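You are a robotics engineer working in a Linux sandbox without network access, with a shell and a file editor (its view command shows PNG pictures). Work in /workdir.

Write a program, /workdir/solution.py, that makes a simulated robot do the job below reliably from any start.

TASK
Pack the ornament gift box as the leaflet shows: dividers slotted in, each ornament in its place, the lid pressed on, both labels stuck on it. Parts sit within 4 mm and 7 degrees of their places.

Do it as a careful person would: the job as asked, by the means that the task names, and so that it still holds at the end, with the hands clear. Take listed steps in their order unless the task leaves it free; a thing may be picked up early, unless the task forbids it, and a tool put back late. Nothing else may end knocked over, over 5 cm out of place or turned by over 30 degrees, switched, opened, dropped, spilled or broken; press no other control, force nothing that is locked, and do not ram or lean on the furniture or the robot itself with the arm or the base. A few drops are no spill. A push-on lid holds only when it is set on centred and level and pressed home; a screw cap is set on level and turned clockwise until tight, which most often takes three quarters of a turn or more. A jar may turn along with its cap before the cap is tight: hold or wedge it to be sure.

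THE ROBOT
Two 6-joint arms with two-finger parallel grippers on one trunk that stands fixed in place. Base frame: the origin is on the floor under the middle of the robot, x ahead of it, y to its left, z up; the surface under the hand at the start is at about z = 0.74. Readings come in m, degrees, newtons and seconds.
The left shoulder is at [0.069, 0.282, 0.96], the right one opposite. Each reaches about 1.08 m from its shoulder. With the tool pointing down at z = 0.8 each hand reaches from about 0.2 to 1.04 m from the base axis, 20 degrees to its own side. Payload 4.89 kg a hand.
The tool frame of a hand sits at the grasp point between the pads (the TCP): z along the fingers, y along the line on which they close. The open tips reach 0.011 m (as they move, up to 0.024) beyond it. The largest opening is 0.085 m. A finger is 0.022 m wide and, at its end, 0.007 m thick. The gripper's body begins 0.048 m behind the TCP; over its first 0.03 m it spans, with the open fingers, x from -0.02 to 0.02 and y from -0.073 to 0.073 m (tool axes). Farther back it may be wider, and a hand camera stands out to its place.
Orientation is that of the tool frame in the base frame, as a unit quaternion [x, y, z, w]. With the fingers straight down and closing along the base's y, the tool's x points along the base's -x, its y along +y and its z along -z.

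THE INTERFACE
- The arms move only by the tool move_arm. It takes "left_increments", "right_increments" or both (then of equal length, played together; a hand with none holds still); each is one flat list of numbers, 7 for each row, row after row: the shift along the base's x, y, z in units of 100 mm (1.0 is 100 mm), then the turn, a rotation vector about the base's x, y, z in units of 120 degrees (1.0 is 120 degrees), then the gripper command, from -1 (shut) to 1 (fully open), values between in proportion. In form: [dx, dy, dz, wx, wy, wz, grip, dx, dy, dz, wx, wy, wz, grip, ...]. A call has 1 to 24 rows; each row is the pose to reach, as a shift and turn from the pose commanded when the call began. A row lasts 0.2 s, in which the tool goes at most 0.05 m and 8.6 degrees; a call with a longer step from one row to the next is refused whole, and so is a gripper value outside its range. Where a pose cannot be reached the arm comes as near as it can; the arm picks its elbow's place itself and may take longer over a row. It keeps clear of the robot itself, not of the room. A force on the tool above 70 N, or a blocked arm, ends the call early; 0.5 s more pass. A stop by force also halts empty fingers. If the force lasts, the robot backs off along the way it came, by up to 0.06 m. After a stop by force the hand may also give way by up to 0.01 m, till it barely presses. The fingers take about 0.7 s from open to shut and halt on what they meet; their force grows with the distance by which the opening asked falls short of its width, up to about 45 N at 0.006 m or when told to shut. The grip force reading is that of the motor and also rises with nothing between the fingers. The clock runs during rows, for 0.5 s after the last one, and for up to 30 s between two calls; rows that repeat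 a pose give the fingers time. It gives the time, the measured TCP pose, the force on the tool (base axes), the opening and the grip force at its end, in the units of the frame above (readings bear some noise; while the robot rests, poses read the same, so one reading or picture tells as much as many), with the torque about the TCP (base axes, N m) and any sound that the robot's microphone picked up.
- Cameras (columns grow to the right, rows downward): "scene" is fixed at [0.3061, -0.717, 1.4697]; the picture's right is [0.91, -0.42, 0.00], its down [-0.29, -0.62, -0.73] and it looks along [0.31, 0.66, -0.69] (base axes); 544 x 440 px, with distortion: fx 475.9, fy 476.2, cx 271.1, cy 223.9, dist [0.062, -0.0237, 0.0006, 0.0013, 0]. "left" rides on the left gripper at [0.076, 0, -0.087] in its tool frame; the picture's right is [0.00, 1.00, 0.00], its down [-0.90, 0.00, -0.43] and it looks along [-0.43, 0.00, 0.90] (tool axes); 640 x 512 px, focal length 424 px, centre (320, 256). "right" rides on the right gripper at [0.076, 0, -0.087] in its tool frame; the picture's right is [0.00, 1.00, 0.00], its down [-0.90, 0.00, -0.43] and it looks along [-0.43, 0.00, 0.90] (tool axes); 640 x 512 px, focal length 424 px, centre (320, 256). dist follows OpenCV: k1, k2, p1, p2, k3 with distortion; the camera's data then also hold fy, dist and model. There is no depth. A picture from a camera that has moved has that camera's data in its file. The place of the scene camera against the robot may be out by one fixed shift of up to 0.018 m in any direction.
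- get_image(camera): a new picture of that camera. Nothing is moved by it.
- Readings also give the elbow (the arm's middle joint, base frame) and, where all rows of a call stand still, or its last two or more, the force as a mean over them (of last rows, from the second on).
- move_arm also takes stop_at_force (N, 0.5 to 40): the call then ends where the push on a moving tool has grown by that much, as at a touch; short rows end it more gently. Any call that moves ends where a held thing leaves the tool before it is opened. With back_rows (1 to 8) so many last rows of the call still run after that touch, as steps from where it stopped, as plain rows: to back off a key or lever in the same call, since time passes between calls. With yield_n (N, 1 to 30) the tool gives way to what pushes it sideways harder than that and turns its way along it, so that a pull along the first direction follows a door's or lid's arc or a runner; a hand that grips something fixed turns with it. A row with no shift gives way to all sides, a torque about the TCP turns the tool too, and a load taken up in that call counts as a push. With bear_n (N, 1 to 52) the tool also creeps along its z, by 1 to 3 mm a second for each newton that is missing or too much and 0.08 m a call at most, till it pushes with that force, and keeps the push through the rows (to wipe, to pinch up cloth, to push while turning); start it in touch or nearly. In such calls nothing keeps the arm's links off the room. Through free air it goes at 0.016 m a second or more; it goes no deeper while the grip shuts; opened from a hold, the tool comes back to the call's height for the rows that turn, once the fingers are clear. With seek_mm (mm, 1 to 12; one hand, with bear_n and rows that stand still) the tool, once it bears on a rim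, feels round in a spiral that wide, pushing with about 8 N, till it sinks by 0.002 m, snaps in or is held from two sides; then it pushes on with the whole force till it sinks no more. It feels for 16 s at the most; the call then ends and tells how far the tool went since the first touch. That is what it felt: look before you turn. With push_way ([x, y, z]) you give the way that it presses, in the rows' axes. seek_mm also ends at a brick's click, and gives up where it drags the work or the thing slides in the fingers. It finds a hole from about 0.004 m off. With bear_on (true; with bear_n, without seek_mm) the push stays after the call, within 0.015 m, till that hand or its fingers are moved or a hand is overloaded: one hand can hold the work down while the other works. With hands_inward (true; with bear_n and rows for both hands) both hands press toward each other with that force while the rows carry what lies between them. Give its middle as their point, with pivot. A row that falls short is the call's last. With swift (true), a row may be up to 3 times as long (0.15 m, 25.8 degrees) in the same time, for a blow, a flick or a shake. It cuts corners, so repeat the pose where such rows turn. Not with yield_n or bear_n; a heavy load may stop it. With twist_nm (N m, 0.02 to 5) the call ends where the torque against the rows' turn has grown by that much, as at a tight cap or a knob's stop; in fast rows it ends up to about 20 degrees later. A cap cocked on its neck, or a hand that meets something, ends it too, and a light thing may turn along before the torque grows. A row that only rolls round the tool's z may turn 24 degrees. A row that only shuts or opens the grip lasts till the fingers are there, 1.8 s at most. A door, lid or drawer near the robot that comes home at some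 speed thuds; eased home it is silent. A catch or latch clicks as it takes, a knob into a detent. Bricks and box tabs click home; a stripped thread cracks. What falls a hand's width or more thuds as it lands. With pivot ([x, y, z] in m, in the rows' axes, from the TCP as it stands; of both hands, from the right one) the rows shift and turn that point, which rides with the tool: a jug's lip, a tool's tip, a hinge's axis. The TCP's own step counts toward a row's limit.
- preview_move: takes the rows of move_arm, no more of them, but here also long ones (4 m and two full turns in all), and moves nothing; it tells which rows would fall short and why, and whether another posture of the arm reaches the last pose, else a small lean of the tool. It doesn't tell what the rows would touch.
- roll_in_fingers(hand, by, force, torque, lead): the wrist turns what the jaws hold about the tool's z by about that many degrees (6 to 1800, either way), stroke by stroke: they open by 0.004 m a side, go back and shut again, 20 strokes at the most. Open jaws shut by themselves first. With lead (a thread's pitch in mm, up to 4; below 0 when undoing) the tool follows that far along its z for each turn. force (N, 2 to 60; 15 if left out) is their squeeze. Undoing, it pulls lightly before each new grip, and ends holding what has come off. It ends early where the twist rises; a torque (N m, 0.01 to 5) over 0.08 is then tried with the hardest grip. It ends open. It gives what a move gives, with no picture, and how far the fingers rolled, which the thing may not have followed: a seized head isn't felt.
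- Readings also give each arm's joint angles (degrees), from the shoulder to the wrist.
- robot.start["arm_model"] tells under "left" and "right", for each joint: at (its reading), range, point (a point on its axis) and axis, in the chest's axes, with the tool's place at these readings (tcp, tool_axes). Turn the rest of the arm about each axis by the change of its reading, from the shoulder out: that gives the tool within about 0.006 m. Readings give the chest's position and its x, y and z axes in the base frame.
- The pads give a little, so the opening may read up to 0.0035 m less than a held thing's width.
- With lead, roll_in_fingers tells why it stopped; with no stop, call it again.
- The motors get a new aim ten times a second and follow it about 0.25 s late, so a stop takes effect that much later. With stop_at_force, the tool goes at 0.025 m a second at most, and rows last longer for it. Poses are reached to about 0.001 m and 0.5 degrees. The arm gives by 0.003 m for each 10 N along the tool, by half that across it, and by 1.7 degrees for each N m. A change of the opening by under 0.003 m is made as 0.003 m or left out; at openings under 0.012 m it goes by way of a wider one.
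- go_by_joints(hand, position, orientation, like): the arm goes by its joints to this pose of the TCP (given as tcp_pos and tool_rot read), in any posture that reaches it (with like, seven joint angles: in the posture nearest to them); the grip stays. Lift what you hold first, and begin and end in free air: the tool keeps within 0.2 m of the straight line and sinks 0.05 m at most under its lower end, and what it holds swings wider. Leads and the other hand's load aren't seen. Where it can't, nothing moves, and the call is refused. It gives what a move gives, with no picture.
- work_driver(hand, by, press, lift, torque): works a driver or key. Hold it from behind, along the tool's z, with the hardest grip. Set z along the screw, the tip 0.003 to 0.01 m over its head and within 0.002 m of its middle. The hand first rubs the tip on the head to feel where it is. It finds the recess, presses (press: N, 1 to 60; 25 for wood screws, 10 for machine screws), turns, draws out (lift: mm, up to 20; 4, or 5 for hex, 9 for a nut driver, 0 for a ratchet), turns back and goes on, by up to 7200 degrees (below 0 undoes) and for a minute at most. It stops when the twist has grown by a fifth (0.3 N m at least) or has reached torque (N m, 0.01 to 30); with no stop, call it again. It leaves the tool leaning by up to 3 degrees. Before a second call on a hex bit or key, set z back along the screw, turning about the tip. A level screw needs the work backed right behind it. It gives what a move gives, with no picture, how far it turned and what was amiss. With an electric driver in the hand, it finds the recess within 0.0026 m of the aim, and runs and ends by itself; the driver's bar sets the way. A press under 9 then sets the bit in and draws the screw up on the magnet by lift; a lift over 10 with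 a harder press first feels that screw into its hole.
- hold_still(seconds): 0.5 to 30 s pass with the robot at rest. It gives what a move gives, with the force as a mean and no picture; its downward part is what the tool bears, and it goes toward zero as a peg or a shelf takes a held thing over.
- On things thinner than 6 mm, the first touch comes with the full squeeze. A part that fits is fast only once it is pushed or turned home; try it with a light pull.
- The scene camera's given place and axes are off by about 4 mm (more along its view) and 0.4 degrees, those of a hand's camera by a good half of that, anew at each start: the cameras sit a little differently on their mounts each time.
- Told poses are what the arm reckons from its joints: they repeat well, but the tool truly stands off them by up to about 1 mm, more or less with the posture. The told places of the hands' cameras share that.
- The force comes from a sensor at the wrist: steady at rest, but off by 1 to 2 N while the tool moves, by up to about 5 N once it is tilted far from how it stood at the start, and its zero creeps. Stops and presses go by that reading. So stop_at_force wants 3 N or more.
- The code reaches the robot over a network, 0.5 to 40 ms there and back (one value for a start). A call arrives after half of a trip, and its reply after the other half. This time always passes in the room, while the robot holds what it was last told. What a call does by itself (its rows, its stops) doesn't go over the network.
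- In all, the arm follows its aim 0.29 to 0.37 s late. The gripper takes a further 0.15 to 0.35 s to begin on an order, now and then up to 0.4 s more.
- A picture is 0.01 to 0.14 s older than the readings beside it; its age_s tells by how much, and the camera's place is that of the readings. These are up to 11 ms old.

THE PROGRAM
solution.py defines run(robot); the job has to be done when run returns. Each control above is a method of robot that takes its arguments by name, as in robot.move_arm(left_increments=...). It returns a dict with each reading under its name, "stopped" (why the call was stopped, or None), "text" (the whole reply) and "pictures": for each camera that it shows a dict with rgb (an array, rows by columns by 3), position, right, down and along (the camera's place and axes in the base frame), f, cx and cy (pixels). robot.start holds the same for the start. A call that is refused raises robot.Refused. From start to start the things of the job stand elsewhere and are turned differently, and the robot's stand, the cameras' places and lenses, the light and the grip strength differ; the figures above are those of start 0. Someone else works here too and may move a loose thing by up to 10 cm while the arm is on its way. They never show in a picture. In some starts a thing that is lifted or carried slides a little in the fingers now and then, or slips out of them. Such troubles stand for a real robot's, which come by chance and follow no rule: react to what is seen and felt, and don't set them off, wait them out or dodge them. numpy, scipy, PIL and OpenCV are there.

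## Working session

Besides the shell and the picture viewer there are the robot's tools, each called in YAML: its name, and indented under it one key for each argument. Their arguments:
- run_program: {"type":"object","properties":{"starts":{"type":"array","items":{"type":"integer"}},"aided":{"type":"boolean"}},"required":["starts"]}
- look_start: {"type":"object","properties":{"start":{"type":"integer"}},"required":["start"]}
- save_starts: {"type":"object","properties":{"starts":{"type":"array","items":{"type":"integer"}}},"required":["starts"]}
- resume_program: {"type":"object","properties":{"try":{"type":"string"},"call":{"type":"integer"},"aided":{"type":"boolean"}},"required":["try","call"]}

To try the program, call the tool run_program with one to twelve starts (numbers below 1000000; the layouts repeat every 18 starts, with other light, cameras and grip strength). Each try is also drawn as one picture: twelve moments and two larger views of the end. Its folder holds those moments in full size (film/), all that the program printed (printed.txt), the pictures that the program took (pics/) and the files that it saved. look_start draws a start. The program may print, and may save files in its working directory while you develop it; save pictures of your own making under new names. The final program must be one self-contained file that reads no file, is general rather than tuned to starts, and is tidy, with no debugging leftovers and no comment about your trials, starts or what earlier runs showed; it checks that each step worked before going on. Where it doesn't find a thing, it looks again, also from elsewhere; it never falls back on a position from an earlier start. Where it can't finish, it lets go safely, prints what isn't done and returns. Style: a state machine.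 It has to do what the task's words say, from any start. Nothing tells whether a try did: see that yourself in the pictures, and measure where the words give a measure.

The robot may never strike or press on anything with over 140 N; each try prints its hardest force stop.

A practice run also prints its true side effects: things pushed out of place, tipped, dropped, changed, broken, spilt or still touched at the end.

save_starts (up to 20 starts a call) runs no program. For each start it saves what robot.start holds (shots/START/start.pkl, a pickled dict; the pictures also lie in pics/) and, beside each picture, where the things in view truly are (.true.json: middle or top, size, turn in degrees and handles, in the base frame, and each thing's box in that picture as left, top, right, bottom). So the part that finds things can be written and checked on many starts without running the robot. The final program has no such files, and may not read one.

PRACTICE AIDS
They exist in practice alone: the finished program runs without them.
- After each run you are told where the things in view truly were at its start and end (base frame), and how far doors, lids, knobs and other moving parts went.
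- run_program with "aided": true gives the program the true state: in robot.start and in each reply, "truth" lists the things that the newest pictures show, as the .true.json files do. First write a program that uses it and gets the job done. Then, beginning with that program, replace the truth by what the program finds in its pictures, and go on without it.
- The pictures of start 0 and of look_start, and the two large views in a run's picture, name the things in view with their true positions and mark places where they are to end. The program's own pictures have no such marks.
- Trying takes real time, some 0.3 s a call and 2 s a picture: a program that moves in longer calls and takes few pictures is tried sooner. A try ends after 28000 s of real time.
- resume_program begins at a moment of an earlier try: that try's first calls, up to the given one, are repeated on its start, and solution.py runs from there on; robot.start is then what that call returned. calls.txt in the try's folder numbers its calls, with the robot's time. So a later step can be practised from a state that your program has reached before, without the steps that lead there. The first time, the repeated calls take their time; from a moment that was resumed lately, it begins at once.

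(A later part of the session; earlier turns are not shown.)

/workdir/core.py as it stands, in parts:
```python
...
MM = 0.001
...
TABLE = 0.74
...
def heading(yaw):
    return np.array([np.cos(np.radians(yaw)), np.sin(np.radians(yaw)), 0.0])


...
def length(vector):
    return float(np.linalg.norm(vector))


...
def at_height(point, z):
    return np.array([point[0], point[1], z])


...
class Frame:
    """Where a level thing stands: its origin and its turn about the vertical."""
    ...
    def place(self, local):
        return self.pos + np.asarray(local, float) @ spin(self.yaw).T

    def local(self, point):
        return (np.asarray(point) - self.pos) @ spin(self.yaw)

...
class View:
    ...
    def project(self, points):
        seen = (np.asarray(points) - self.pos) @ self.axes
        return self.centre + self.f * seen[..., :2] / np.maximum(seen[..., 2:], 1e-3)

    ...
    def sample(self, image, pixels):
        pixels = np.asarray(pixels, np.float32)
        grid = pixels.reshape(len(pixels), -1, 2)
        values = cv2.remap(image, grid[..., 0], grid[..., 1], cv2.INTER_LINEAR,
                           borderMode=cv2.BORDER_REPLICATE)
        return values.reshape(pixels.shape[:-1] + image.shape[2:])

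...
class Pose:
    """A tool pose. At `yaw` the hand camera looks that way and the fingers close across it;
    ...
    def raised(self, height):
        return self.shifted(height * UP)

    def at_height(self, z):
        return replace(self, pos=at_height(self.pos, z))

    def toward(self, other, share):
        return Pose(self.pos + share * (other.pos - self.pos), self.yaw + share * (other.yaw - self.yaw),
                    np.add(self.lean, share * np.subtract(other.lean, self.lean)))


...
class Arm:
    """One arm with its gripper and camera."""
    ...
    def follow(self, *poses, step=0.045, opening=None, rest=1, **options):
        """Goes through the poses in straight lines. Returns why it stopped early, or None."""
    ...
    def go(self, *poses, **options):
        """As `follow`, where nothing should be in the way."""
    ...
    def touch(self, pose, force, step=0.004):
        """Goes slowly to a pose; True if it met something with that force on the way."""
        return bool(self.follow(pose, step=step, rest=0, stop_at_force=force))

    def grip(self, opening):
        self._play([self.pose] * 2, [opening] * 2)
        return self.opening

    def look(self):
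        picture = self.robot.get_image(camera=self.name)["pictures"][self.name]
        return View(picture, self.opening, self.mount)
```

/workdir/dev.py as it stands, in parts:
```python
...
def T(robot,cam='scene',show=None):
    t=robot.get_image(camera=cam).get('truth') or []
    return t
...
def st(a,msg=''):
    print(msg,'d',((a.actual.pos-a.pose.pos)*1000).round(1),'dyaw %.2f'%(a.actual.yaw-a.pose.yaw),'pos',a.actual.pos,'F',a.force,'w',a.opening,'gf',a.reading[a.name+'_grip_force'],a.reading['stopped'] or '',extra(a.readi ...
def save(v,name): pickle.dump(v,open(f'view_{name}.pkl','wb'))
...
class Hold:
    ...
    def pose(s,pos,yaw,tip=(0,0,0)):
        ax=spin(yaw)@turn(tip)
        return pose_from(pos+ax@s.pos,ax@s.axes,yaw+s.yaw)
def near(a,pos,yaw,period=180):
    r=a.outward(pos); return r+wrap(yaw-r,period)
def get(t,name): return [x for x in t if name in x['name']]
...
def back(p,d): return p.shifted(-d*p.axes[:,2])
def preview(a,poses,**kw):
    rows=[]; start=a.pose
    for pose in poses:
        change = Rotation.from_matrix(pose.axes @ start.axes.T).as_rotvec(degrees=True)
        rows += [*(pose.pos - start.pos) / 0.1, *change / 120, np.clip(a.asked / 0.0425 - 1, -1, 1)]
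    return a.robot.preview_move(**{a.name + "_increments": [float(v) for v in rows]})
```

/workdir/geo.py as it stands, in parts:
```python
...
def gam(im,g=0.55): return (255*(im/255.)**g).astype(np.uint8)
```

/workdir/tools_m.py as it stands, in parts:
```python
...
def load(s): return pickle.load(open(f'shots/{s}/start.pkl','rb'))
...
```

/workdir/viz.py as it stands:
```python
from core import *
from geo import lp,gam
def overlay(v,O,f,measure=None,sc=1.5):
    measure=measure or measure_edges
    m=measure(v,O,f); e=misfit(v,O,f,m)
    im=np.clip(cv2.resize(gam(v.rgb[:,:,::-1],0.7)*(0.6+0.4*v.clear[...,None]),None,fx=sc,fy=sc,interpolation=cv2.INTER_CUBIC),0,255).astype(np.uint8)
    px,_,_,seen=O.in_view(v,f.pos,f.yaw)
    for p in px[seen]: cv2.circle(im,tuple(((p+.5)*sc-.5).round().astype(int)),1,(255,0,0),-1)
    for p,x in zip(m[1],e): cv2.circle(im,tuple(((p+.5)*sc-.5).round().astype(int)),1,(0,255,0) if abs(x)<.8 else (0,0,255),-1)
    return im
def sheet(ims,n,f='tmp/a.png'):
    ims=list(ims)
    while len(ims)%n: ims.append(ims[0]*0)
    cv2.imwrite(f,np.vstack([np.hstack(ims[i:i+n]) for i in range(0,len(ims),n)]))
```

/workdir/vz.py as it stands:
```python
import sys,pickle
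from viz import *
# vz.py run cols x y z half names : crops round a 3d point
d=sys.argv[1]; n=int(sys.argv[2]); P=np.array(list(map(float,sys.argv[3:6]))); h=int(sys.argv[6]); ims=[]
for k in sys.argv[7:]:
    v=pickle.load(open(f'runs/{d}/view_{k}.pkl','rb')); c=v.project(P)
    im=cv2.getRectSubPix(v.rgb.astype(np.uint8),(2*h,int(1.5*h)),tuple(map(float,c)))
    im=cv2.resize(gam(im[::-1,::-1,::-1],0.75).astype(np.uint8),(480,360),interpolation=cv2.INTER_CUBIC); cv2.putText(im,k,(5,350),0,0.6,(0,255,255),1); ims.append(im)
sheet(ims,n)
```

resume_program:
  try: "026_start0"
  call: 273

```text
start 0: the program ran to its end; ended at 473 s after 34 calls; force stops 0; side effects: gb price is still touched; picture: runs/032_start0/film.png
truly, at the start (base frame, m): large kraft tray middle [0.674, -0.017, 0.762], turned -93.0 degrees; long divider middle [0.795, -0.017, 0.764], turned -89.0 degrees; short divider middle [0.829, -0.016, 0.764], turned -89.0 degrees; short divider middle [0.863, -0.015, 0.764], turned -89.0 degrees; red bauble middle [0.613, 0.172, 0.764], turned 70.0 degrees; red bauble middle [0.479, 0.311, 0.76], turned 46.0 degrees; gold bauble middle [0.717, 0.26, 0.764], turned -2.0 degrees; gold bauble middle [0.827, 0.187, 0.764], turned -169.0 degrees; red yarn ball middle [0.83, 0.093, 0.756], turned 101.0 degrees; red yarn ball middle [0.407, 0.286, 0.756], turned -175.0 degrees; gilded pine cone middle [0.731, 0.325, 0.759], turned -180.0 degrees; gilded pine cone middle [0.732, 0.205, 0.759], turned 0.0 degrees; berry sprig middle [0.717, 0.413, 0.757], turned 57.0 degrees; cinnamon bundle middle [0.845, 0.329, 0.756], turned -90.0 degrees; berry sprig middle [0.509, 0.053, 0.754], turned 179.0 degrees; cinnamon bundle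 middle [1.006, 0.342, 0.752], turned -86.0 degrees
truly, at the end (base frame, m): large kraft tray middle [0.68, -0.009, 0.762], turned -93.0 degrees; long divider middle [0.68, -0.009, 0.762], turned -93.0 degrees; short divider middle [0.677, -0.066, 0.762], turned 177.0 degrees; short divider middle [0.683, 0.048, 0.762], turned 177.0 degrees; red bauble middle [0.736, -0.098, 0.764], turned 70.0 degrees; red bauble middle [0.623, 0.077, 0.764], turned 46.0 degrees; gold bauble middle [0.746, 0.074, 0.764], turned -2.0 degrees; gold bauble middle [0.615, -0.093, 0.764], turned -170.0 degrees; red yarn ball middle [0.656, -0.1, 0.761], turned 156.0 degrees; red yarn ball middle [0.711, 0.074, 0.76], turned -175.0 degrees; gilded pine cone middle [0.66, 0.075, 0.76], turned 177.0 degrees; gilded pine cone middle [0.703, -0.094, 0.76], turned -3.0 degrees; berry sprig middle [0.698, -0.009, 0.758], turned -3.0 degrees; cinnamon bundle middle [0.736, -0.012, 0.756], turned -93.0 degrees; berry sprig middle [0.663, -0.008, 0.758], turned 177.0 degrees; cinnamon bundle middle [1.006, 0.342, 0.752], turned -86.0 degrees
pre d [-0.7  0.6 -0.4] dyaw 0.11 pos [ 0.4281 -0.1774  0.8183] F [ 0.4 -1.3  0.2] w 0.0261 gf 0.0  
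at d [-0.1 -0.5  0.3] dyaw 0.11 pos [ 0.4487 -0.1715  0.7978] F [ 0.5 -1.5 -0.8] w 0.0261 gf 0.0  
grip d [-0.2 -0.5  0.4] dyaw 0.11 pos [ 0.4486 -0.1715  0.7979] F [ 0.  -1.4 -0.5] w 0.0003 gf 36.7  
up d [-0.2  0.   0. ] dyaw 0.11 pos [ 0.4486 -0.171   0.8475] F [ 0.5 -1.1 -0.9] w 0.0003 gf 37.1  
pre d [-0.1  0.5  0.1] dyaw -0.05 pos [0.6323 0.0759 0.8484] F [ 0.4 -0.2  0.1] w 0.0003 gf 36.8  
bent d [-0.2  0.4  0.6] dyaw -0.17 pos [0.6322 0.0758 0.8239] F [-0.2  0.5  0.5] w 0.0003 gf 36.6  
upright d [0.  0.1 2.1] dyaw -0.09 pos [0.6319 0.0654 0.8166] F [1.  0.2 4.1] w 0.0003 gf 36.4  
press d [0. 0. 0.] dyaw 0.00 pos [0.6324 0.0653 0.8104] F [ 0.1 -0.7  0.4] w 0.0003 gf 36.3 stopped in row 7 (right hand): the force on the tool changed by as much as was asked; the commanded pose now lies on the row's line, as far along as the tool got 
open d [-1.  -0.3  0.5] dyaw -0.09 pos [0.6309 0.065  0.813 ] F [-0.1 -1.1 -0.6] w 0.0099 gf 0.0  
lift d [-0.6 -0.2  0.3] dyaw -0.09 pos [0.6315 0.0691 0.8328] F [-0.2 -0.2 -0.7] w 0.0099 gf 0.0
```

```bash
cd /workdir; python vz.py 032_start0 3 .468 -.164 .795 90 l0 l1 l2; cp tmp/a.png tmp/b.png; python vz.py 032_start0 3 .6314 .057 .79 80 l3 l4 l5 l6 l7 l8; cp tmp/a.png tmp/c.png; python vz.py 032_start0 3 .6314 .057 .79 200 r3 r4 r5 r6 r7 r8; python -c "
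import cv2,numpy as np
cv2.imwrite('tmp/a.png',np.vstack([cv2.imread('tmp/b.png'),cv2.imread('tmp/c.png'),cv2.imread('tmp/a.png')]))"
```

```text
(no output)
```

View /workdir/tmp/a.png

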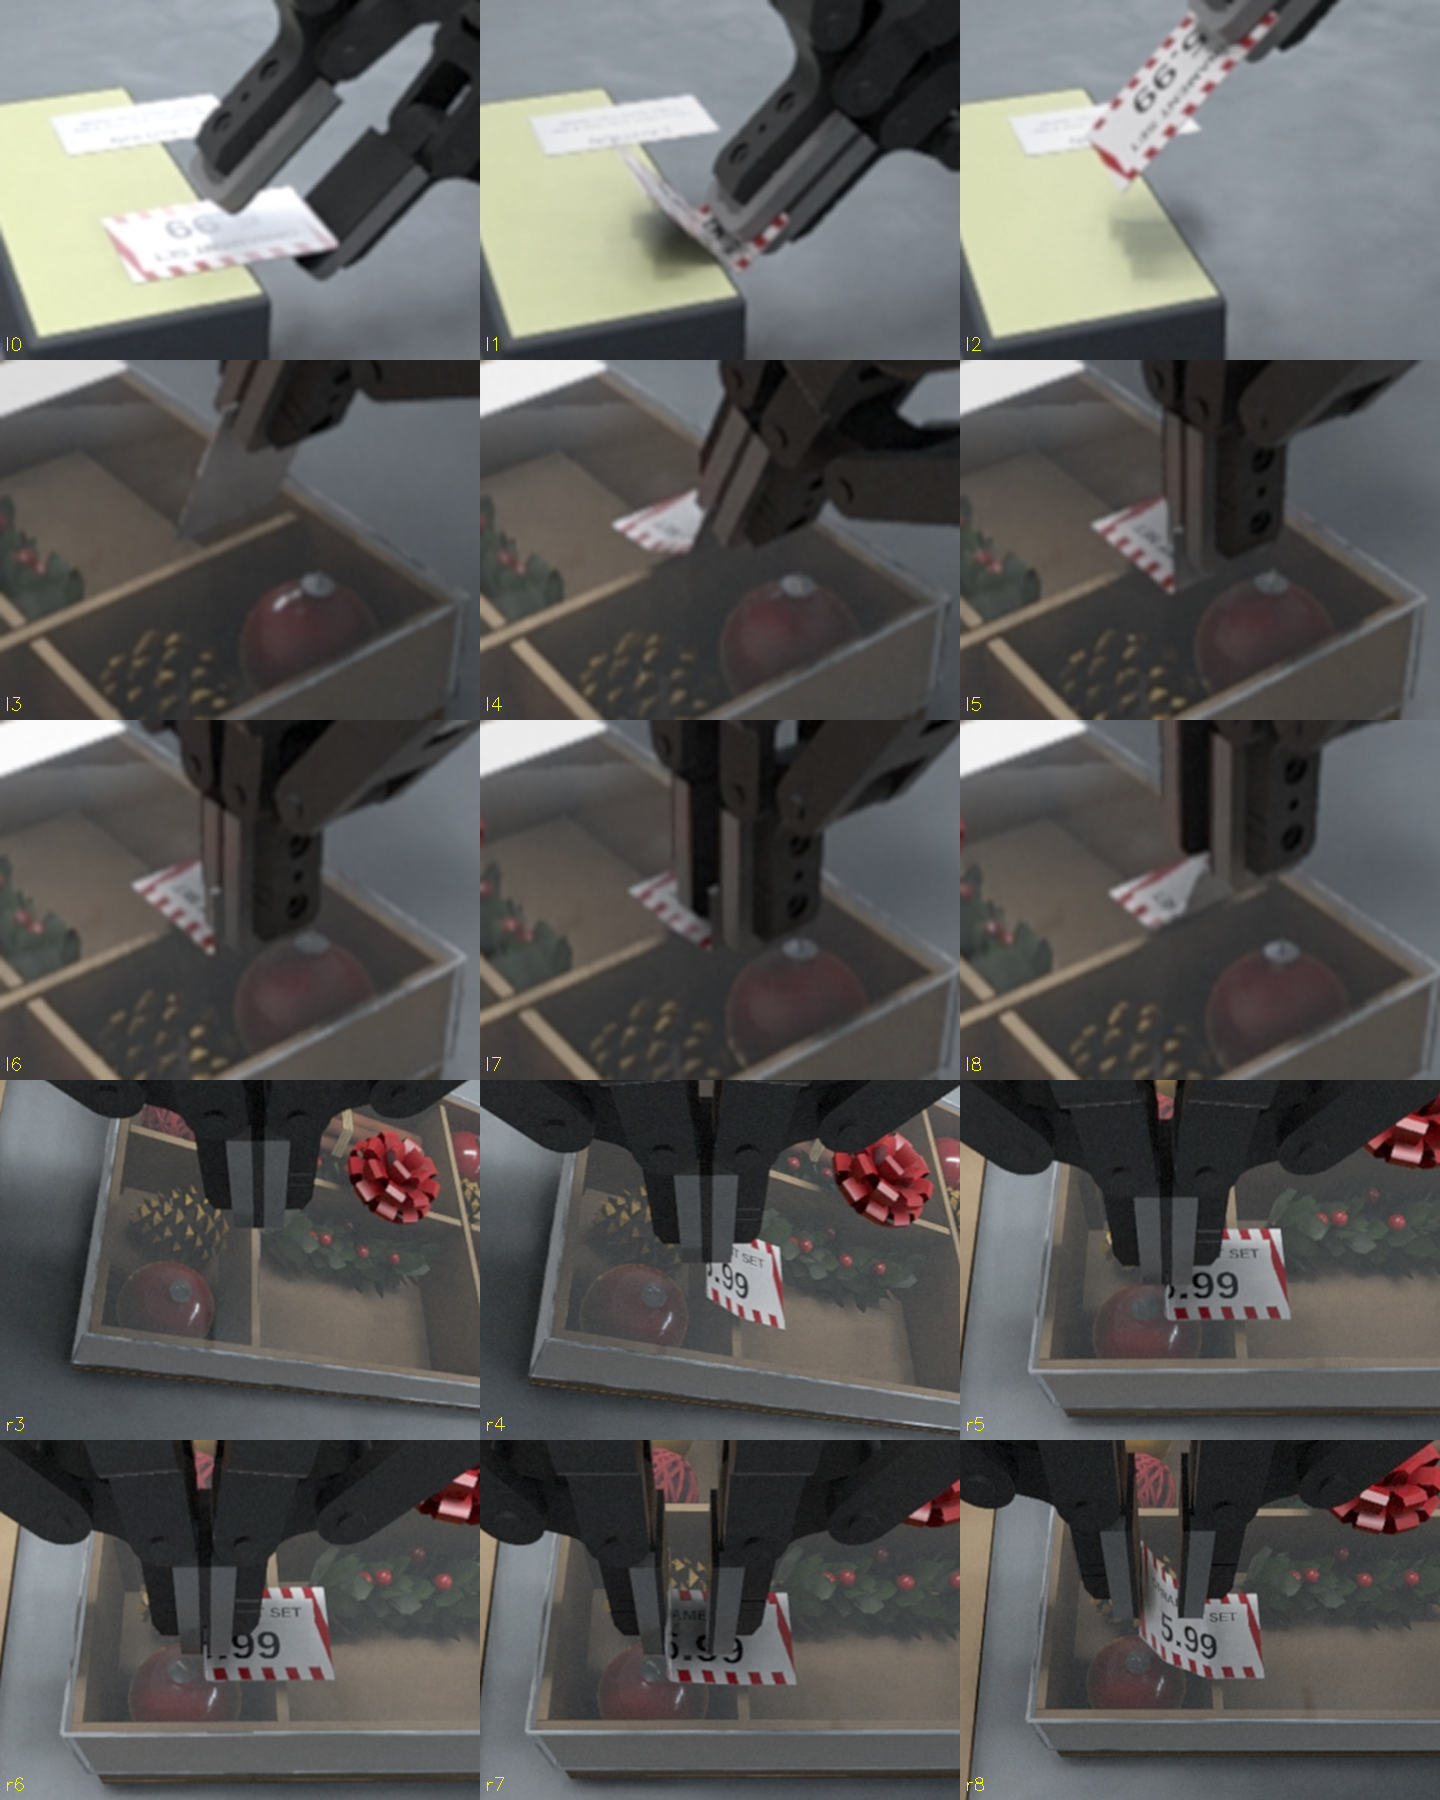

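```bash
cd /workdir; cat > vr.py <<'E'
import sys,pickle
from viz import *
# vr.py run cols x y z yaw halfx halfy names : rectified at a level
d=sys.argv[1]; n=int(sys.argv[2]); x,y,z,yaw,hx,hy=map(float,sys.argv[3:9]); ims=[]; F=Frame(np.array([x,y,z]),yaw); sc=480/(2*hx)
for k in sys.argv[9:]:
    v=pickle.load(open(f'runs/{d}/view_{k}.pkl','rb'))
    g=np.stack(np.meshgrid(np.arange(-hx,hx,1/sc),np.arange(hy,-hy,-1/sc)),-1)*MM; g=np.dstack([g,g[...,0]*0])
    im=gam(v.sample(v.rgb,v.project(F.place(g)))[...,::-1].clip(0,255).astype(np.uint8),.75).astype(np.uint8).copy()
    for a in range(-int(hx//10)*10,int(hx),10):
        for b in range(-int(hy//10)*10,int(hy),10): cv2.circle(im,(int((a+hx)*sc),int((hy-b)*sc)),1 if a or b else 3,(0,255,0),-1)
    cv2.putText(im,k,(5,20),0,0.6,(0,255,255),1); ims.append(im)
sheet(ims,n)
E
python vr.py 032_start0 3 .6314 .057 .7865 -93 55 40 r4 r5 r6 r7 r8
```

```text
(no output)
```

View /workdir/tmp/a.png

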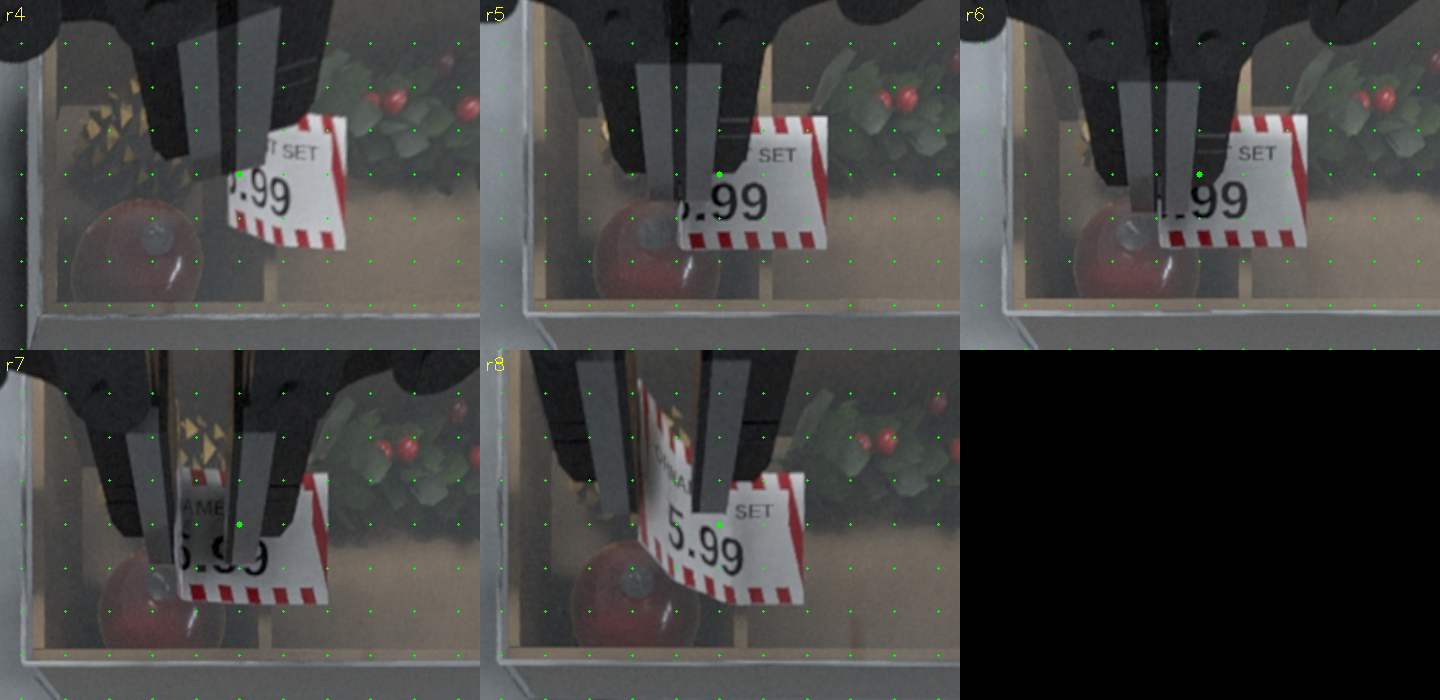

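```bash
cd /workdir; tail -24 runs/032_start0/calls.txt; cat > solution.py <<'E'
import sys; sys.path.insert(0,'/workdir')
from dev import *
import dev
def run(robot):
    L,R=Arm(robot,'left'),Arm(robot,'right')
    R.asked=0.0; R.mount=np.array([-0.87,-0.754,-7.79,-0.045,-0.016,0.01]); L.asked=0.085; L.mount=np.array([1.8,0,2.4,.05,0,0])
    n=[0]
    def snap(m):
        st(R,m); save(L.look(),'l%d'%n[0]); save(R.look(),'r%d'%n[0]); n[0]+=1
    F=Frame(np.array([.680,-.014,.7865]),-93.0)
    L.go(L.pose.raised(0.05),opening=0)
    spot=F.place([-0.09,0.05,0])
    p=Pose(spot,-90,heading(-135)*35); p=back(p,0.024)
    r=preview(L,[L.pose.toward(p.raised(0.05),k/4) for k in range(1,5)]+[p]); print(r['text'])
    L.go(p.raised(0.05),p.raised(0.015)); L.touch(p.raised(-0.01),5,step=0.002); L.follow(L.pose.raised(-0.005),step=0.002); st(L,'hold')
    snap('start')
    R.follow(R.pose.raised(0.002)); snap('up')
    for o in (0.008,0.014,0.02,0.028,0.036,0.046):
        R.grip(o); snap('o%s'%o)
    R.follow(R.pose.raised(0.02),step=0.003); snap('up')
    print(get(T(robot,'left'),'kraft'))
E
```

```text
284 450.7 s move_arm
285 450.7 s get_image
286 450.8 s get_image
287 454.4 s move_arm
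288 458.7 s move_arm
289 460.4 s move_arm
290 460.4 s get_image
291 460.4 s get_image
292 463.1 s move_arm
293 463.1 s get_image
294 463.2 s get_image
295 465.0 s move_arm
296 465.1 s get_image
297 465.1 s get_image
298 467.3 s move_arm
299 467.3 s get_image
300 467.3 s get_image
301 468.4 s move_arm
302 469.7 s move_arm
303 469.7 s get_image
304 469.7 s get_image
305 472.8 s move_arm
306 472.8 s get_image
307 472.9 s get_image
```

resume_program:
  try: "032_start0"
  call: 300

```text
start 0: the program ran to its end; ended at 488 s after 32 calls; force stops 0; side effects: gb lid is still touched; picture: runs/033_start0/film.png
truly, at the start (base frame, m): large kraft tray middle [0.674, -0.017, 0.762], turned -93.0 degrees; long divider middle [0.795, -0.017, 0.764], turned -89.0 degrees; short divider middle [0.829, -0.016, 0.764], turned -89.0 degrees; short divider middle [0.863, -0.015, 0.764], turned -89.0 degrees; red bauble middle [0.613, 0.172, 0.764], turned 70.0 degrees; red bauble middle [0.479, 0.311, 0.76], turned 46.0 degrees; gold bauble middle [0.717, 0.26, 0.764], turned -2.0 degrees; gold bauble middle [0.827, 0.187, 0.764], turned -169.0 degrees; red yarn ball middle [0.83, 0.093, 0.756], turned 101.0 degrees; red yarn ball middle [0.407, 0.286, 0.756], turned -175.0 degrees; gilded pine cone middle [0.731, 0.325, 0.759], turned -180.0 degrees; gilded pine cone middle [0.732, 0.205, 0.759], turned 0.0 degrees; berry sprig middle [0.717, 0.413, 0.757], turned 57.0 degrees; cinnamon bundle middle [0.845, 0.329, 0.756], turned -90.0 degrees; berry sprig middle [0.509, 0.053, 0.754], turned 179.0 degrees; cinnamon bundle middle [1.006, 0.342, 0.752], turned -86.0 degrees
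truly, at the end (base frame, m): large kraft tray middle [0.68, -0.014, 0.762], turned -93.0 degrees; long divider middle [0.68, -0.014, 0.762], turned -93.0 degrees; short divider middle [0.677, -0.071, 0.762], turned 177.0 degrees; short divider middle [0.683, 0.043, 0.762], turned 177.0 degrees; red bauble middle [0.736, -0.101, 0.764], turned 70.0 degrees; red bauble middle [0.623, 0.073, 0.764], turned 46.0 degrees; gold bauble middle [0.746, 0.067, 0.764], turned -2.0 degrees; gold bauble middle [0.614, -0.094, 0.764], turned -169.0 degrees; red yarn ball middle [0.656, -0.104, 0.761], turned 156.0 degrees; red yarn ball middle [0.711, 0.069, 0.76], turned -175.0 degrees; gilded pine cone middle [0.659, 0.071, 0.76], turned 177.0 degrees; gilded pine cone middle [0.703, -0.098, 0.76], turned -3.0 degrees; berry sprig middle [0.698, -0.014, 0.758], turned -3.0 degrees; cinnamon bundle middle [0.735, -0.017, 0.756], turned -93.0 degrees; berry sprig middle [0.662, -0.012, 0.758], turned 177.0 degrees; cinnamon bundle middle [1.006, 0.342, 0.752], turned -86.0 degrees
every row is in reach
hold d [-0.1  0.   3.7] dyaw 0.09 pos [0.7444 0.083  0.81  ] F [-1.3  0.2  9.9] w 0.0 gf 36.5  
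start d [0. 0. 0.] dyaw 0.00 pos [0.6327 0.0652 0.8106] F [-0.1 -0.6  0.3] w 0.0003 gf 36.5  {'taken': ''}
up d [-0.9  0.4  0.3] dyaw 0.00 pos [0.6318 0.0656 0.8129] F [ 1.1 -0.4 -1.2] w 0.0003 gf 36.3  
o0.008 d [-1.1  0.3  0.4] dyaw 0.00 pos [0.6316 0.0655 0.813 ] F [ 0.6 -0.8  0.3] w 0.0081 gf 0.1  
o0.014 d [-1.3  0.3  0.6] dyaw 0.00 pos [0.6314 0.0655 0.8132] F [ 0.  -0.9  0.4] w 0.0139 gf 0.0  
o0.02 d [-1.6  0.5 -0.3] dyaw 0.00 pos [0.6311 0.0657 0.8123] F [-0.2 -0.4  0.3] w 0.02 gf 0.0  
o0.028 d [-1.2  0.2  0.2] dyaw 0.00 pos [0.6315 0.0654 0.8128] F [-0.4 -0.4  0. ] w 0.0281 gf 0.1  
o0.036 d [-1.1  0.2  0.5] dyaw 0.00 pos [0.6316 0.0654 0.8131] F [-0.4 -0.7 -0.1] w 0.036 gf 0.0  
o0.046 d [-1.2  1.  -0.2] dyaw 0.00 pos [0.6315 0.0662 0.8124] F [-0.3 -0.6  0. ] w 0.0461 gf 0.1  
up d [-1.1  0.2  0.4] dyaw 0.00 pos [0.6316 0.0654 0.833 ] F [ 0.3 -0.3 -0.5] w 0.0461 gf 0.0  
[]
```

```bash
cd /workdir; cat runs/033_start0/printed.txt; python vr.py 033_start0 3 .6314 .057 .7865 -93 55 40 r0 r1 r2 r3 r4 r5 r6 r7 r8
```

```text
every row is in reach
hold d [-0.1  0.   3.7] dyaw 0.09 pos [0.7444 0.083  0.81  ] F [-1.3  0.2  9.9] w 0.0 gf 36.5  
start d [0. 0. 0.] dyaw 0.00 pos [0.6327 0.0652 0.8106] F [-0.1 -0.6  0.3] w 0.0003 gf 36.5  {'taken': ''}
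up d [-0.9  0.4  0.3] dyaw 0.00 pos [0.6318 0.0656 0.8129] F [ 1.1 -0.4 -1.2] w 0.0003 gf 36.3  
o0.008 d [-1.1  0.3  0.4] dyaw 0.00 pos [0.6316 0.0655 0.813 ] F [ 0.6 -0.8  0.3] w 0.0081 gf 0.1  
o0.014 d [-1.3  0.3  0.6] dyaw 0.00 pos [0.6314 0.0655 0.8132] F [ 0.  -0.9  0.4] w 0.0139 gf 0.0  
o0.02 d [-1.6  0.5 -0.3] dyaw 0.00 pos [0.6311 0.0657 0.8123] F [-0.2 -0.4  0.3] w 0.02 gf 0.0  
o0.028 d [-1.2  0.2  0.2] dyaw 0.00 pos [0.6315 0.0654 0.8128] F [-0.4 -0.4  0. ] w 0.0281 gf 0.1  
o0.036 d [-1.1  0.2  0.5] dyaw 0.00 pos [0.6316 0.0654 0.8131] F [-0.4 -0.7 -0.1] w 0.036 gf 0.0  
o0.046 d [-1.2  1.  -0.2] dyaw 0.00 pos [0.6315 0.0662 0.8124] F [-0.3 -0.6  0. ] w 0.0461 gf 0.1  
up d [-1.1  0.2  0.4] dyaw 0.00 pos [0.6316 0.0654 0.833 ] F [ 0.3 -0.3 -0.5] w 0.0461 gf 0.0  
[]
```

View /workdir/tmp/a.png

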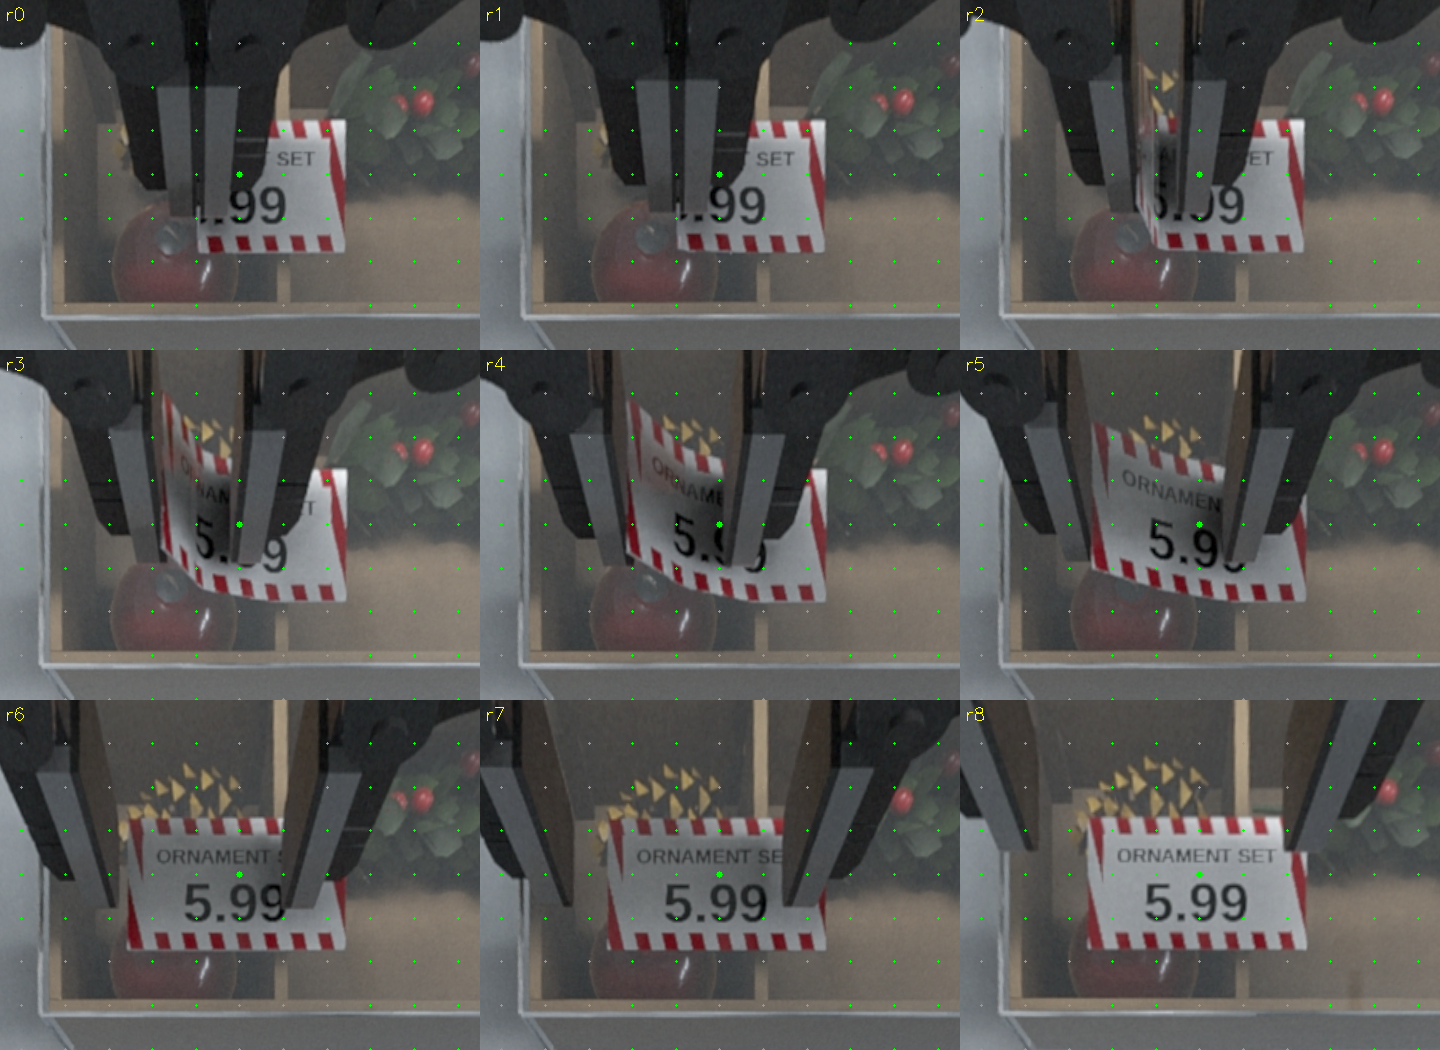

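```bash
cd /workdir
cat > solution.py <<'E'
import sys; sys.path.insert(0,'/workdir')
from dev import *
import dev
def run(robot):
    L,R=Arm(robot,'left'),Arm(robot,'right')
    def S():
        x=min(get(T(robot,'left'),'sprig'),key=lambda x:length(np.array(x['centre'])[:2]-[.509,.053])); return x
    L.go(Pose(np.array([.509,.053,.9]),-90),opening=0.045)
    x=S(); print(x)
    for s,z in [(0,4),(0,10),(0,14),(0,17),(0,19.5),(0,22),(0,24),(20,8),(-20,8),(32,8),(-32,8),(42,8),(-42,8),(50,8),(-50,8),(56,8),(-56,8)]:
        c=np.array(x['centre']); d=x['yaw']-90
        p=Pose(at_height(c+heading(d)*s*MM,TABLE+z*MM+0.0235),near(L,c,d))
        L.go(p.at_height(0.81),p,opening=0.04)
        out=[]
        for o in range(31,0,-3):
            if o<12 and o>3: continue
            L.grip(o*MM); out.append((round(L.opening*1000,1),L.reading['left_grip_force']))
            if out[-1][1]>8: break
        x1=S()
        L.grip(0.04); L.go(p.at_height(0.81)); x=S()
        print(s,z,out[-2:],'held',x1['centre'],x1['yaw'],x1['tilt'],'after',x['centre'],x['yaw'],x['tilt'])
E
```

```text
(no output)
```

run_program:
  starts: [0]
  aided: true

```text
start 0: the program crashed; ended at 179 s after 156 calls; force stops 0; side effects: none; picture: runs/034_start0/film.png
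truly, at the start (base frame, m): large kraft tray middle [0.674, -0.017, 0.762], turned -93.0 degrees; long divider middle [0.795, -0.017, 0.764], turned -89.0 degrees; short divider middle [0.829, -0.016, 0.764], turned -89.0 degrees; short divider middle [0.863, -0.015, 0.764], turned -89.0 degrees; red bauble middle [0.613, 0.172, 0.764], turned 70.0 degrees; red bauble middle [0.479, 0.311, 0.76], turned 46.0 degrees; gold bauble middle [0.717, 0.26, 0.764], turned -2.0 degrees; gold bauble middle [0.827, 0.187, 0.764], turned -169.0 degrees; red yarn ball middle [0.83, 0.093, 0.756], turned 101.0 degrees; red yarn ball middle [0.407, 0.286, 0.756], turned -175.0 degrees; gilded pine cone middle [0.731, 0.325, 0.759], turned -180.0 degrees; gilded pine cone middle [0.732, 0.205, 0.759], turned 0.0 degrees; berry sprig middle [0.717, 0.413, 0.757], turned 57.0 degrees; cinnamon bundle middle [0.845, 0.329, 0.756], turned -90.0 degrees; berry sprig middle [0.509, 0.053, 0.754], turned 179.0 degrees; cinnamon bundle middle [1.006, 0.342, 0.752], turned -86.0 degrees
truly, at the end (base frame, m): large kraft tray middle [0.674, -0.017, 0.762], turned -93.0 degrees; long divider middle [0.795, -0.017, 0.764], turned -89.0 degrees; short divider middle [0.829, -0.016, 0.764], turned -89.0 degrees; short divider middle [0.863, -0.015, 0.764], turned -89.0 degrees; red bauble middle [0.613, 0.172, 0.764], turned 70.0 degrees; red bauble middle [0.479, 0.311, 0.76], turned 46.0 degrees; gold bauble middle [0.717, 0.26, 0.764], turned -2.0 degrees; gold bauble middle [0.827, 0.187, 0.764], turned -169.0 degrees; red yarn ball middle [0.83, 0.093, 0.756], turned 101.0 degrees; red yarn ball middle [0.407, 0.286, 0.756], turned -175.0 degrees; gilded pine cone middle [0.731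, 0.325, 0.759], turned -180.0 degrees; gilded pine cone middle [0.732, 0.205, 0.759], turned 0.0 degrees; berry sprig middle [0.717, 0.413, 0.757], turned 57.0 degrees; cinnamon bundle middle [0.845, 0.329, 0.756], turned -90.0 degrees; berry sprig middle [0.509, 0.015, 0.754], turned 177.0 degrees; cinnamon bundle middle [1.006, 0.342, 0.752], turned -86.0 degrees
{'name': 'berry sprig', 'centre': [0.509, 0.053, 0.754], 'size': [0.032, 0.102, 0.029], 'yaw': 179.0, 'tilt': 0, 'foot_top_z': [0.74, 0.769]}
0 4 [(29.3, 2.3), (25.5, 9.7)] held [0.509, 0.053, 0.755] 179.0 0 after [0.509, 0.053, 0.754] 179.0 0
0 10 [(26.4, 7.6), (24.9, 15.0)] held [0.509, 0.054, 0.755] 179.0 0 after [0.509, 0.054, 0.754] 179.0 0
0 14 [(28.7, 3.0), (24.9, 11.6)] held [0.509, 0.054, 0.755] 179.0 0 after [0.509, 0.054, 0.754] 179.0 0
0 17 [(28.4, 0.9), (27.5, 9.8)] held [0.509, 0.054, 0.755] 179.0 0 after [0.509, 0.054, 0.754] 179.0 0
0 19.5 [(23.2, 3.9), (21.5, 14.1)] held [0.509, 0.054, 0.755] 179.0 0 after [0.509, 0.054, 0.754] 179.0 0
0 22 [(22.3, 4.5), (20.9, 10.6)] held [0.509, 0.055, 0.755] 179.0 0 after [0.509, 0.054, 0.754] 179.0 0
0 24 [(20.9, 6.5), (19.1, 17.9)] held [0.509, 0.054, 0.755] 179.0 0 after [0.509, 0.054, 0.754] 179.0 0
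20 8 [(29.6, 1.5), (25.2, 13.3)] held [0.509, 0.058, 0.755] 178.0 0 after [0.509, 0.058, 0.754] 178.0 0
-20 8 [(26.7, 7.4), (24.9, 15.5)] held [0.509, 0.057, 0.755] 178.0 0 after [0.509, 0.057, 0.754] 178.0 0
32 8 [(26.4, 7.5), (24.9, 14.9)] held [0.509, 0.057, 0.755] 178.0 0 after [0.509, 0.057, 0.754] 178.0 0
-32 8 [(28.1, 3.9), (26.4, 8.1)] held [0.509, 0.057, 0.754] 178.0 0 after [0.509, 0.057, 0.754] 178.0 0
42 8 [(33.9, 1.2), (25.2, 12.8)] held [0.508, 0.057, 0.755] 177.0 0 after [0.508, 0.057, 0.754] 177.0 0
-42 8 [(26.4, 7.0), (24.9, 15.1)] held [0.508, 0.057, 0.755] 177.0 0 after [0.508, 0.057, 0.754] 177.0 0
50 8 [(12.8, 0.0), (0.0, 36.5)] held [0.51, 0.036, 0.754] 179.0 0 after [0.51, 0.036, 0.754] 179.0 0
-50 8 [(34.8, 0.0), (25.2, 12.8)] held [0.511, 0.036, 0.755] 178.0 0 after [0.511, 0.036, 0.754] 178.0 0
56 8 [(13.3, 0.0), (0.0, 33.8)] held [0.509, 0.015, 0.754] 177.0 0 after [0.509, 0.015, 0.754] 177.0 0
Traceback (most recent call last):
  File "solution.py", line 13, in run
    L.go(p.at_height(0.81),p,opening=0.04)
    ~~~~^^^^^^^^^^^^^^^^^^^^^^^^^^^^^^^^^^
  File "/workdir/core.py", line 452, in go
    raise Trouble(f"the {self.name} arm fell short")
core.Trouble: the left arm fell short
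```

```bash
cd /workdir; cat runs/034_start0/printed.txt
```

```text
{'name': 'berry sprig', 'centre': [0.509, 0.053, 0.754], 'size': [0.032, 0.102, 0.029], 'yaw': 179.0, 'tilt': 0, 'foot_top_z': [0.74, 0.769]}
0 4 [(29.3, 2.3), (25.5, 9.7)] held [0.509, 0.053, 0.755] 179.0 0 after [0.509, 0.053, 0.754] 179.0 0
0 10 [(26.4, 7.6), (24.9, 15.0)] held [0.509, 0.054, 0.755] 179.0 0 after [0.509, 0.054, 0.754] 179.0 0
0 14 [(28.7, 3.0), (24.9, 11.6)] held [0.509, 0.054, 0.755] 179.0 0 after [0.509, 0.054, 0.754] 179.0 0
0 17 [(28.4, 0.9), (27.5, 9.8)] held [0.509, 0.054, 0.755] 179.0 0 after [0.509, 0.054, 0.754] 179.0 0
0 19.5 [(23.2, 3.9), (21.5, 14.1)] held [0.509, 0.054, 0.755] 179.0 0 after [0.509, 0.054, 0.754] 179.0 0
0 22 [(22.3, 4.5), (20.9, 10.6)] held [0.509, 0.055, 0.755] 179.0 0 after [0.509, 0.054, 0.754] 179.0 0
0 24 [(20.9, 6.5), (19.1, 17.9)] held [0.509, 0.054, 0.755] 179.0 0 after [0.509, 0.054, 0.754] 179.0 0
20 8 [(29.6, 1.5), (25.2, 13.3)] held [0.509, 0.058, 0.755] 178.0 0 after [0.509, 0.058, 0.754] 178.0 0
-20 8 [(26.7, 7.4), (24.9, 15.5)] held [0.509, 0.057, 0.755] 178.0 0 after [0.509, 0.057, 0.754] 178.0 0
32 8 [(26.4, 7.5), (24.9, 14.9)] held [0.509, 0.057, 0.755] 178.0 0 after [0.509, 0.057, 0.754] 178.0 0
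-32 8 [(28.1, 3.9), (26.4, 8.1)] held [0.509, 0.057, 0.754] 178.0 0 after [0.509, 0.057, 0.754] 178.0 0
42 8 [(33.9, 1.2), (25.2, 12.8)] held [0.508, 0.057, 0.755] 177.0 0 after [0.508, 0.057, 0.754] 177.0 0
-42 8 [(26.4, 7.0), (24.9, 15.1)] held [0.508, 0.057, 0.755] 177.0 0 after [0.508, 0.057, 0.754] 177.0 0
50 8 [(12.8, 0.0), (0.0, 36.5)] held [0.51, 0.036, 0.754] 179.0 0 after [0.51, 0.036, 0.754] 179.0 0
-50 8 [(34.8, 0.0), (25.2, 12.8)] held [0.511, 0.036, 0.755] 178.0 0 after [0.511, 0.036, 0.754] 178.0 0
56 8 [(13.3, 0.0), (0.0, 33.8)] held [0.509, 0.015, 0.754] 177.0 0 after [0.509, 0.015, 0.754] 177.0 0
Traceback (most recent call last):
  File "solution.py", line 13, in run
    L.go(p.at_height(0.81),p,opening=0.04)
    ~~~~^^^^^^^^^^^^^^^^^^^^^^^^^^^^^^^^^^
  File "/workdir/core.py", line 452, in go
    raise Trouble(f"the {self.name} arm fell short")
core.Trouble: the left arm fell short
```

```bash
cd /workdir; cat > solution.py <<'E'
import sys; sys.path.insert(0,'/workdir')
from dev import *
import dev
def run(robot):
    L,R=Arm(robot,'left'),Arm(robot,'right')
    def S(c):
        x=min(get(T(robot,'left'),'sprig'),key=lambda x:length(np.array(x['centre'])[:2]-c[:2])); return x
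    home=np.array([.42,.1,0])
    L.go(Pose(np.array([.509,.053,.9]),-90),opening=0.045)
    x=S(np.array([.509,.053]))
    for z,o,drop,rel_ in [(24,19,6,26),(24,19,6,26),(24,19,6,28),(24,19,6,28),(22,20,8,27),(22,20,8,27),(22,20,8,29),(25.5,16,4.5,24),(25.5,16,4.5,24),(25.5,16,4.5,26),(24,16,6,26),(24,16,6,26),(20,21,10,28),(20,21,10,28)]:
        c=np.array(x['centre']); d=x['yaw']-90
        p=Pose(at_height(c,TABLE+z*MM+0.0238),near(L,c,d))
        L.go(p.at_height(0.82),p,opening=0.036); L.grip(o*MM); g=(L.opening,L.reading['left_grip_force'])
        s=L.follow(p.raised(0.04),step=0.01); x1=S(c)
        q=replace(p,pos=at_height(home,p.pos[2]+drop*MM))
        s=s or L.follow(q.raised(0.03),q.raised(0.01),q,step=0.02,rest=2); x2=S(home)
        L.grip(rel_*MM); L.go(q.at_height(0.82),step=0.01); x=S(home)
        F=Frame(np.array(x2['centre']),d)
        print(z,o,drop,rel_,g,s,'lift %.0f'%((x1['centre'][2]-c[2])*1000),'tilt',x1['tilt'],x2['tilt'],'held',(F.local(q.pos)*-1000).round(0)[:2],'moved',(F.local(x['centre'])*1000).round(0),x['yaw']-x2['yaw'],x['tilt'])
E
```

```text
(no output)
```

run_program:
  starts: [0]
  aided: true

```text
start 0: the program ran to its end; ended at 142 s after 124 calls; force stops 5, the hardest at 88 N; side effects: none; picture: runs/035_start0/film.png
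truly, at the start (base frame, m): large kraft tray middle [0.674, -0.017, 0.762], turned -93.0 degrees; long divider middle [0.795, -0.017, 0.764], turned -89.0 degrees; short divider middle [0.829, -0.016, 0.764], turned -89.0 degrees; short divider middle [0.863, -0.015, 0.764], turned -89.0 degrees; red bauble middle [0.613, 0.172, 0.764], turned 70.0 degrees; red bauble middle [0.479, 0.311, 0.76], turned 46.0 degrees; gold bauble middle [0.717, 0.26, 0.764], turned -2.0 degrees; gold bauble middle [0.827, 0.187, 0.764], turned -169.0 degrees; red yarn ball middle [0.83, 0.093, 0.756], turned 101.0 degrees; red yarn ball middle [0.407, 0.286, 0.756], turned -175.0 degrees; gilded pine cone middle [0.731, 0.325, 0.759], turned -180.0 degrees; gilded pine cone middle [0.732, 0.205, 0.759], turned 0.0 degrees; berry sprig middle [0.717, 0.413, 0.757], turned 57.0 degrees; cinnamon bundle middle [0.845, 0.329, 0.756], turned -90.0 degrees; berry sprig middle [0.509, 0.053, 0.754], turned 179.0 degrees; cinnamon bundle middle [1.006, 0.342, 0.752], turned -86.0 degrees
truly, at the end (base frame, m): large kraft tray middle [0.674, -0.017, 0.762], turned -93.0 degrees; long divider middle [0.795, -0.017, 0.764], turned -89.0 degrees; short divider middle [0.829, -0.016, 0.764], turned -89.0 degrees; short divider middle [0.863, -0.015, 0.764], turned -89.0 degrees; red bauble middle [0.613, 0.172, 0.764], turned 70.0 degrees; gold bauble middle [0.717, 0.26, 0.764], turned -2.0 degrees; gold bauble middle [0.827, 0.187, 0.764], turned -169.0 degrees; red yarn ball middle [0.83, 0.093, 0.756], turned 101.0 degrees; red yarn ball middle [0.407, 0.286, 0.756], turned -175.0 degrees; gilded pine cone middle [0.731, 0.325, 0.759], turned -180.0 degrees; gilded pine cone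 middle [0.732, 0.205, 0.759], turned 0.0 degrees; berry sprig middle [0.717, 0.413, 0.757], turned 57.0 degrees; cinnamon bundle middle [0.845, 0.329, 0.756], turned -90.0 degrees; berry sprig middle [0.478, 0.038, 0.755], turned 177.0 degrees; cinnamon bundle middle [1.006, 0.342, 0.752], turned -86.0 degrees; striped price label middle [0.473, -0.164, 0.78], turned 19.0 degrees
24 19 6 26 (0.022, 10.7) stopped in row 5 (left hand): the held thing left the tool; the commanded pose is now the measured one lift 1 tilt 108 108 held [-50. -59.] moved [0. 0. 0.] 0.0 109
24 19 6 26 (0.0191, 1.1) None lift 0 tilt 109 109 held [54. 52.] moved [0. 0. 0.] 0.0 109
24 19 6 28 (0.0191, 1.2) None lift 0 tilt 109 109 held [54. 51.] moved [0. 0. 0.] 0.0 109
24 19 6 28 (0.0188, 0.6) None lift 0 tilt 109 109 held [72. 52.] moved [0. 0. 0.] 0.0 109
22 20 8 27 (0.02, 1.5) None lift 0 tilt 109 109 held [59. 69.] moved [0. 0. 0.] 0.0 109
22 20 8 27 (0.0215, 9.1) stopped in row 3 (left hand): the held thing left the tool; the commanded pose is now the measured one lift 0 tilt 109 109 held [58. 70.] moved [0. 0. 0.] 0.0 109
22 20 8 29 (0.0203, 1.1) None lift 0 tilt 109 109 held [60. 71.] moved [0. 0. 0.] 0.0 109
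25.5 16 4.5 24 (0.0232, 0.2) None lift 0 tilt 109 109 held [59. 73.] moved [0. 0. 0.] 0.0 109
25.5 16 4.5 24 (0.0168, 5.6) stopped in row 3 (left hand): the held thing left the tool; the commanded pose is now the measured one lift 0 tilt 109 109 held [61. 76.] moved [0. 0. 0.] 0.0 109
25.5 16 4.5 26 (0.0165, 0.1) None lift 0 tilt 109 109 held [58. 75.] moved [0. 0. 0.] 0.0 109
24 16 6 26 (0.0159, 0.2) None lift 0 tilt 109 109 held [51. 74.] moved [0. 0. 0.] 0.0 109
24 16 6 26 (0.0241, 0.3) None lift 0 tilt 109 109 held [56. 73.] moved [0. 0. 0.] 0.0 109
20 21 10 28 (0.0188, 0.6) None lift 0 tilt 71 71 held [60. 62.] moved [0. 0. 0.] 0.0 71
20 21 10 28 (0.0229, 9.7) stopped in row 3 (left hand): the held thing left the tool; the commanded pose is now the measured one lift 0 tilt 71 71 held [-59. -61.] moved [0. 0. 0.] 0.0 71
```

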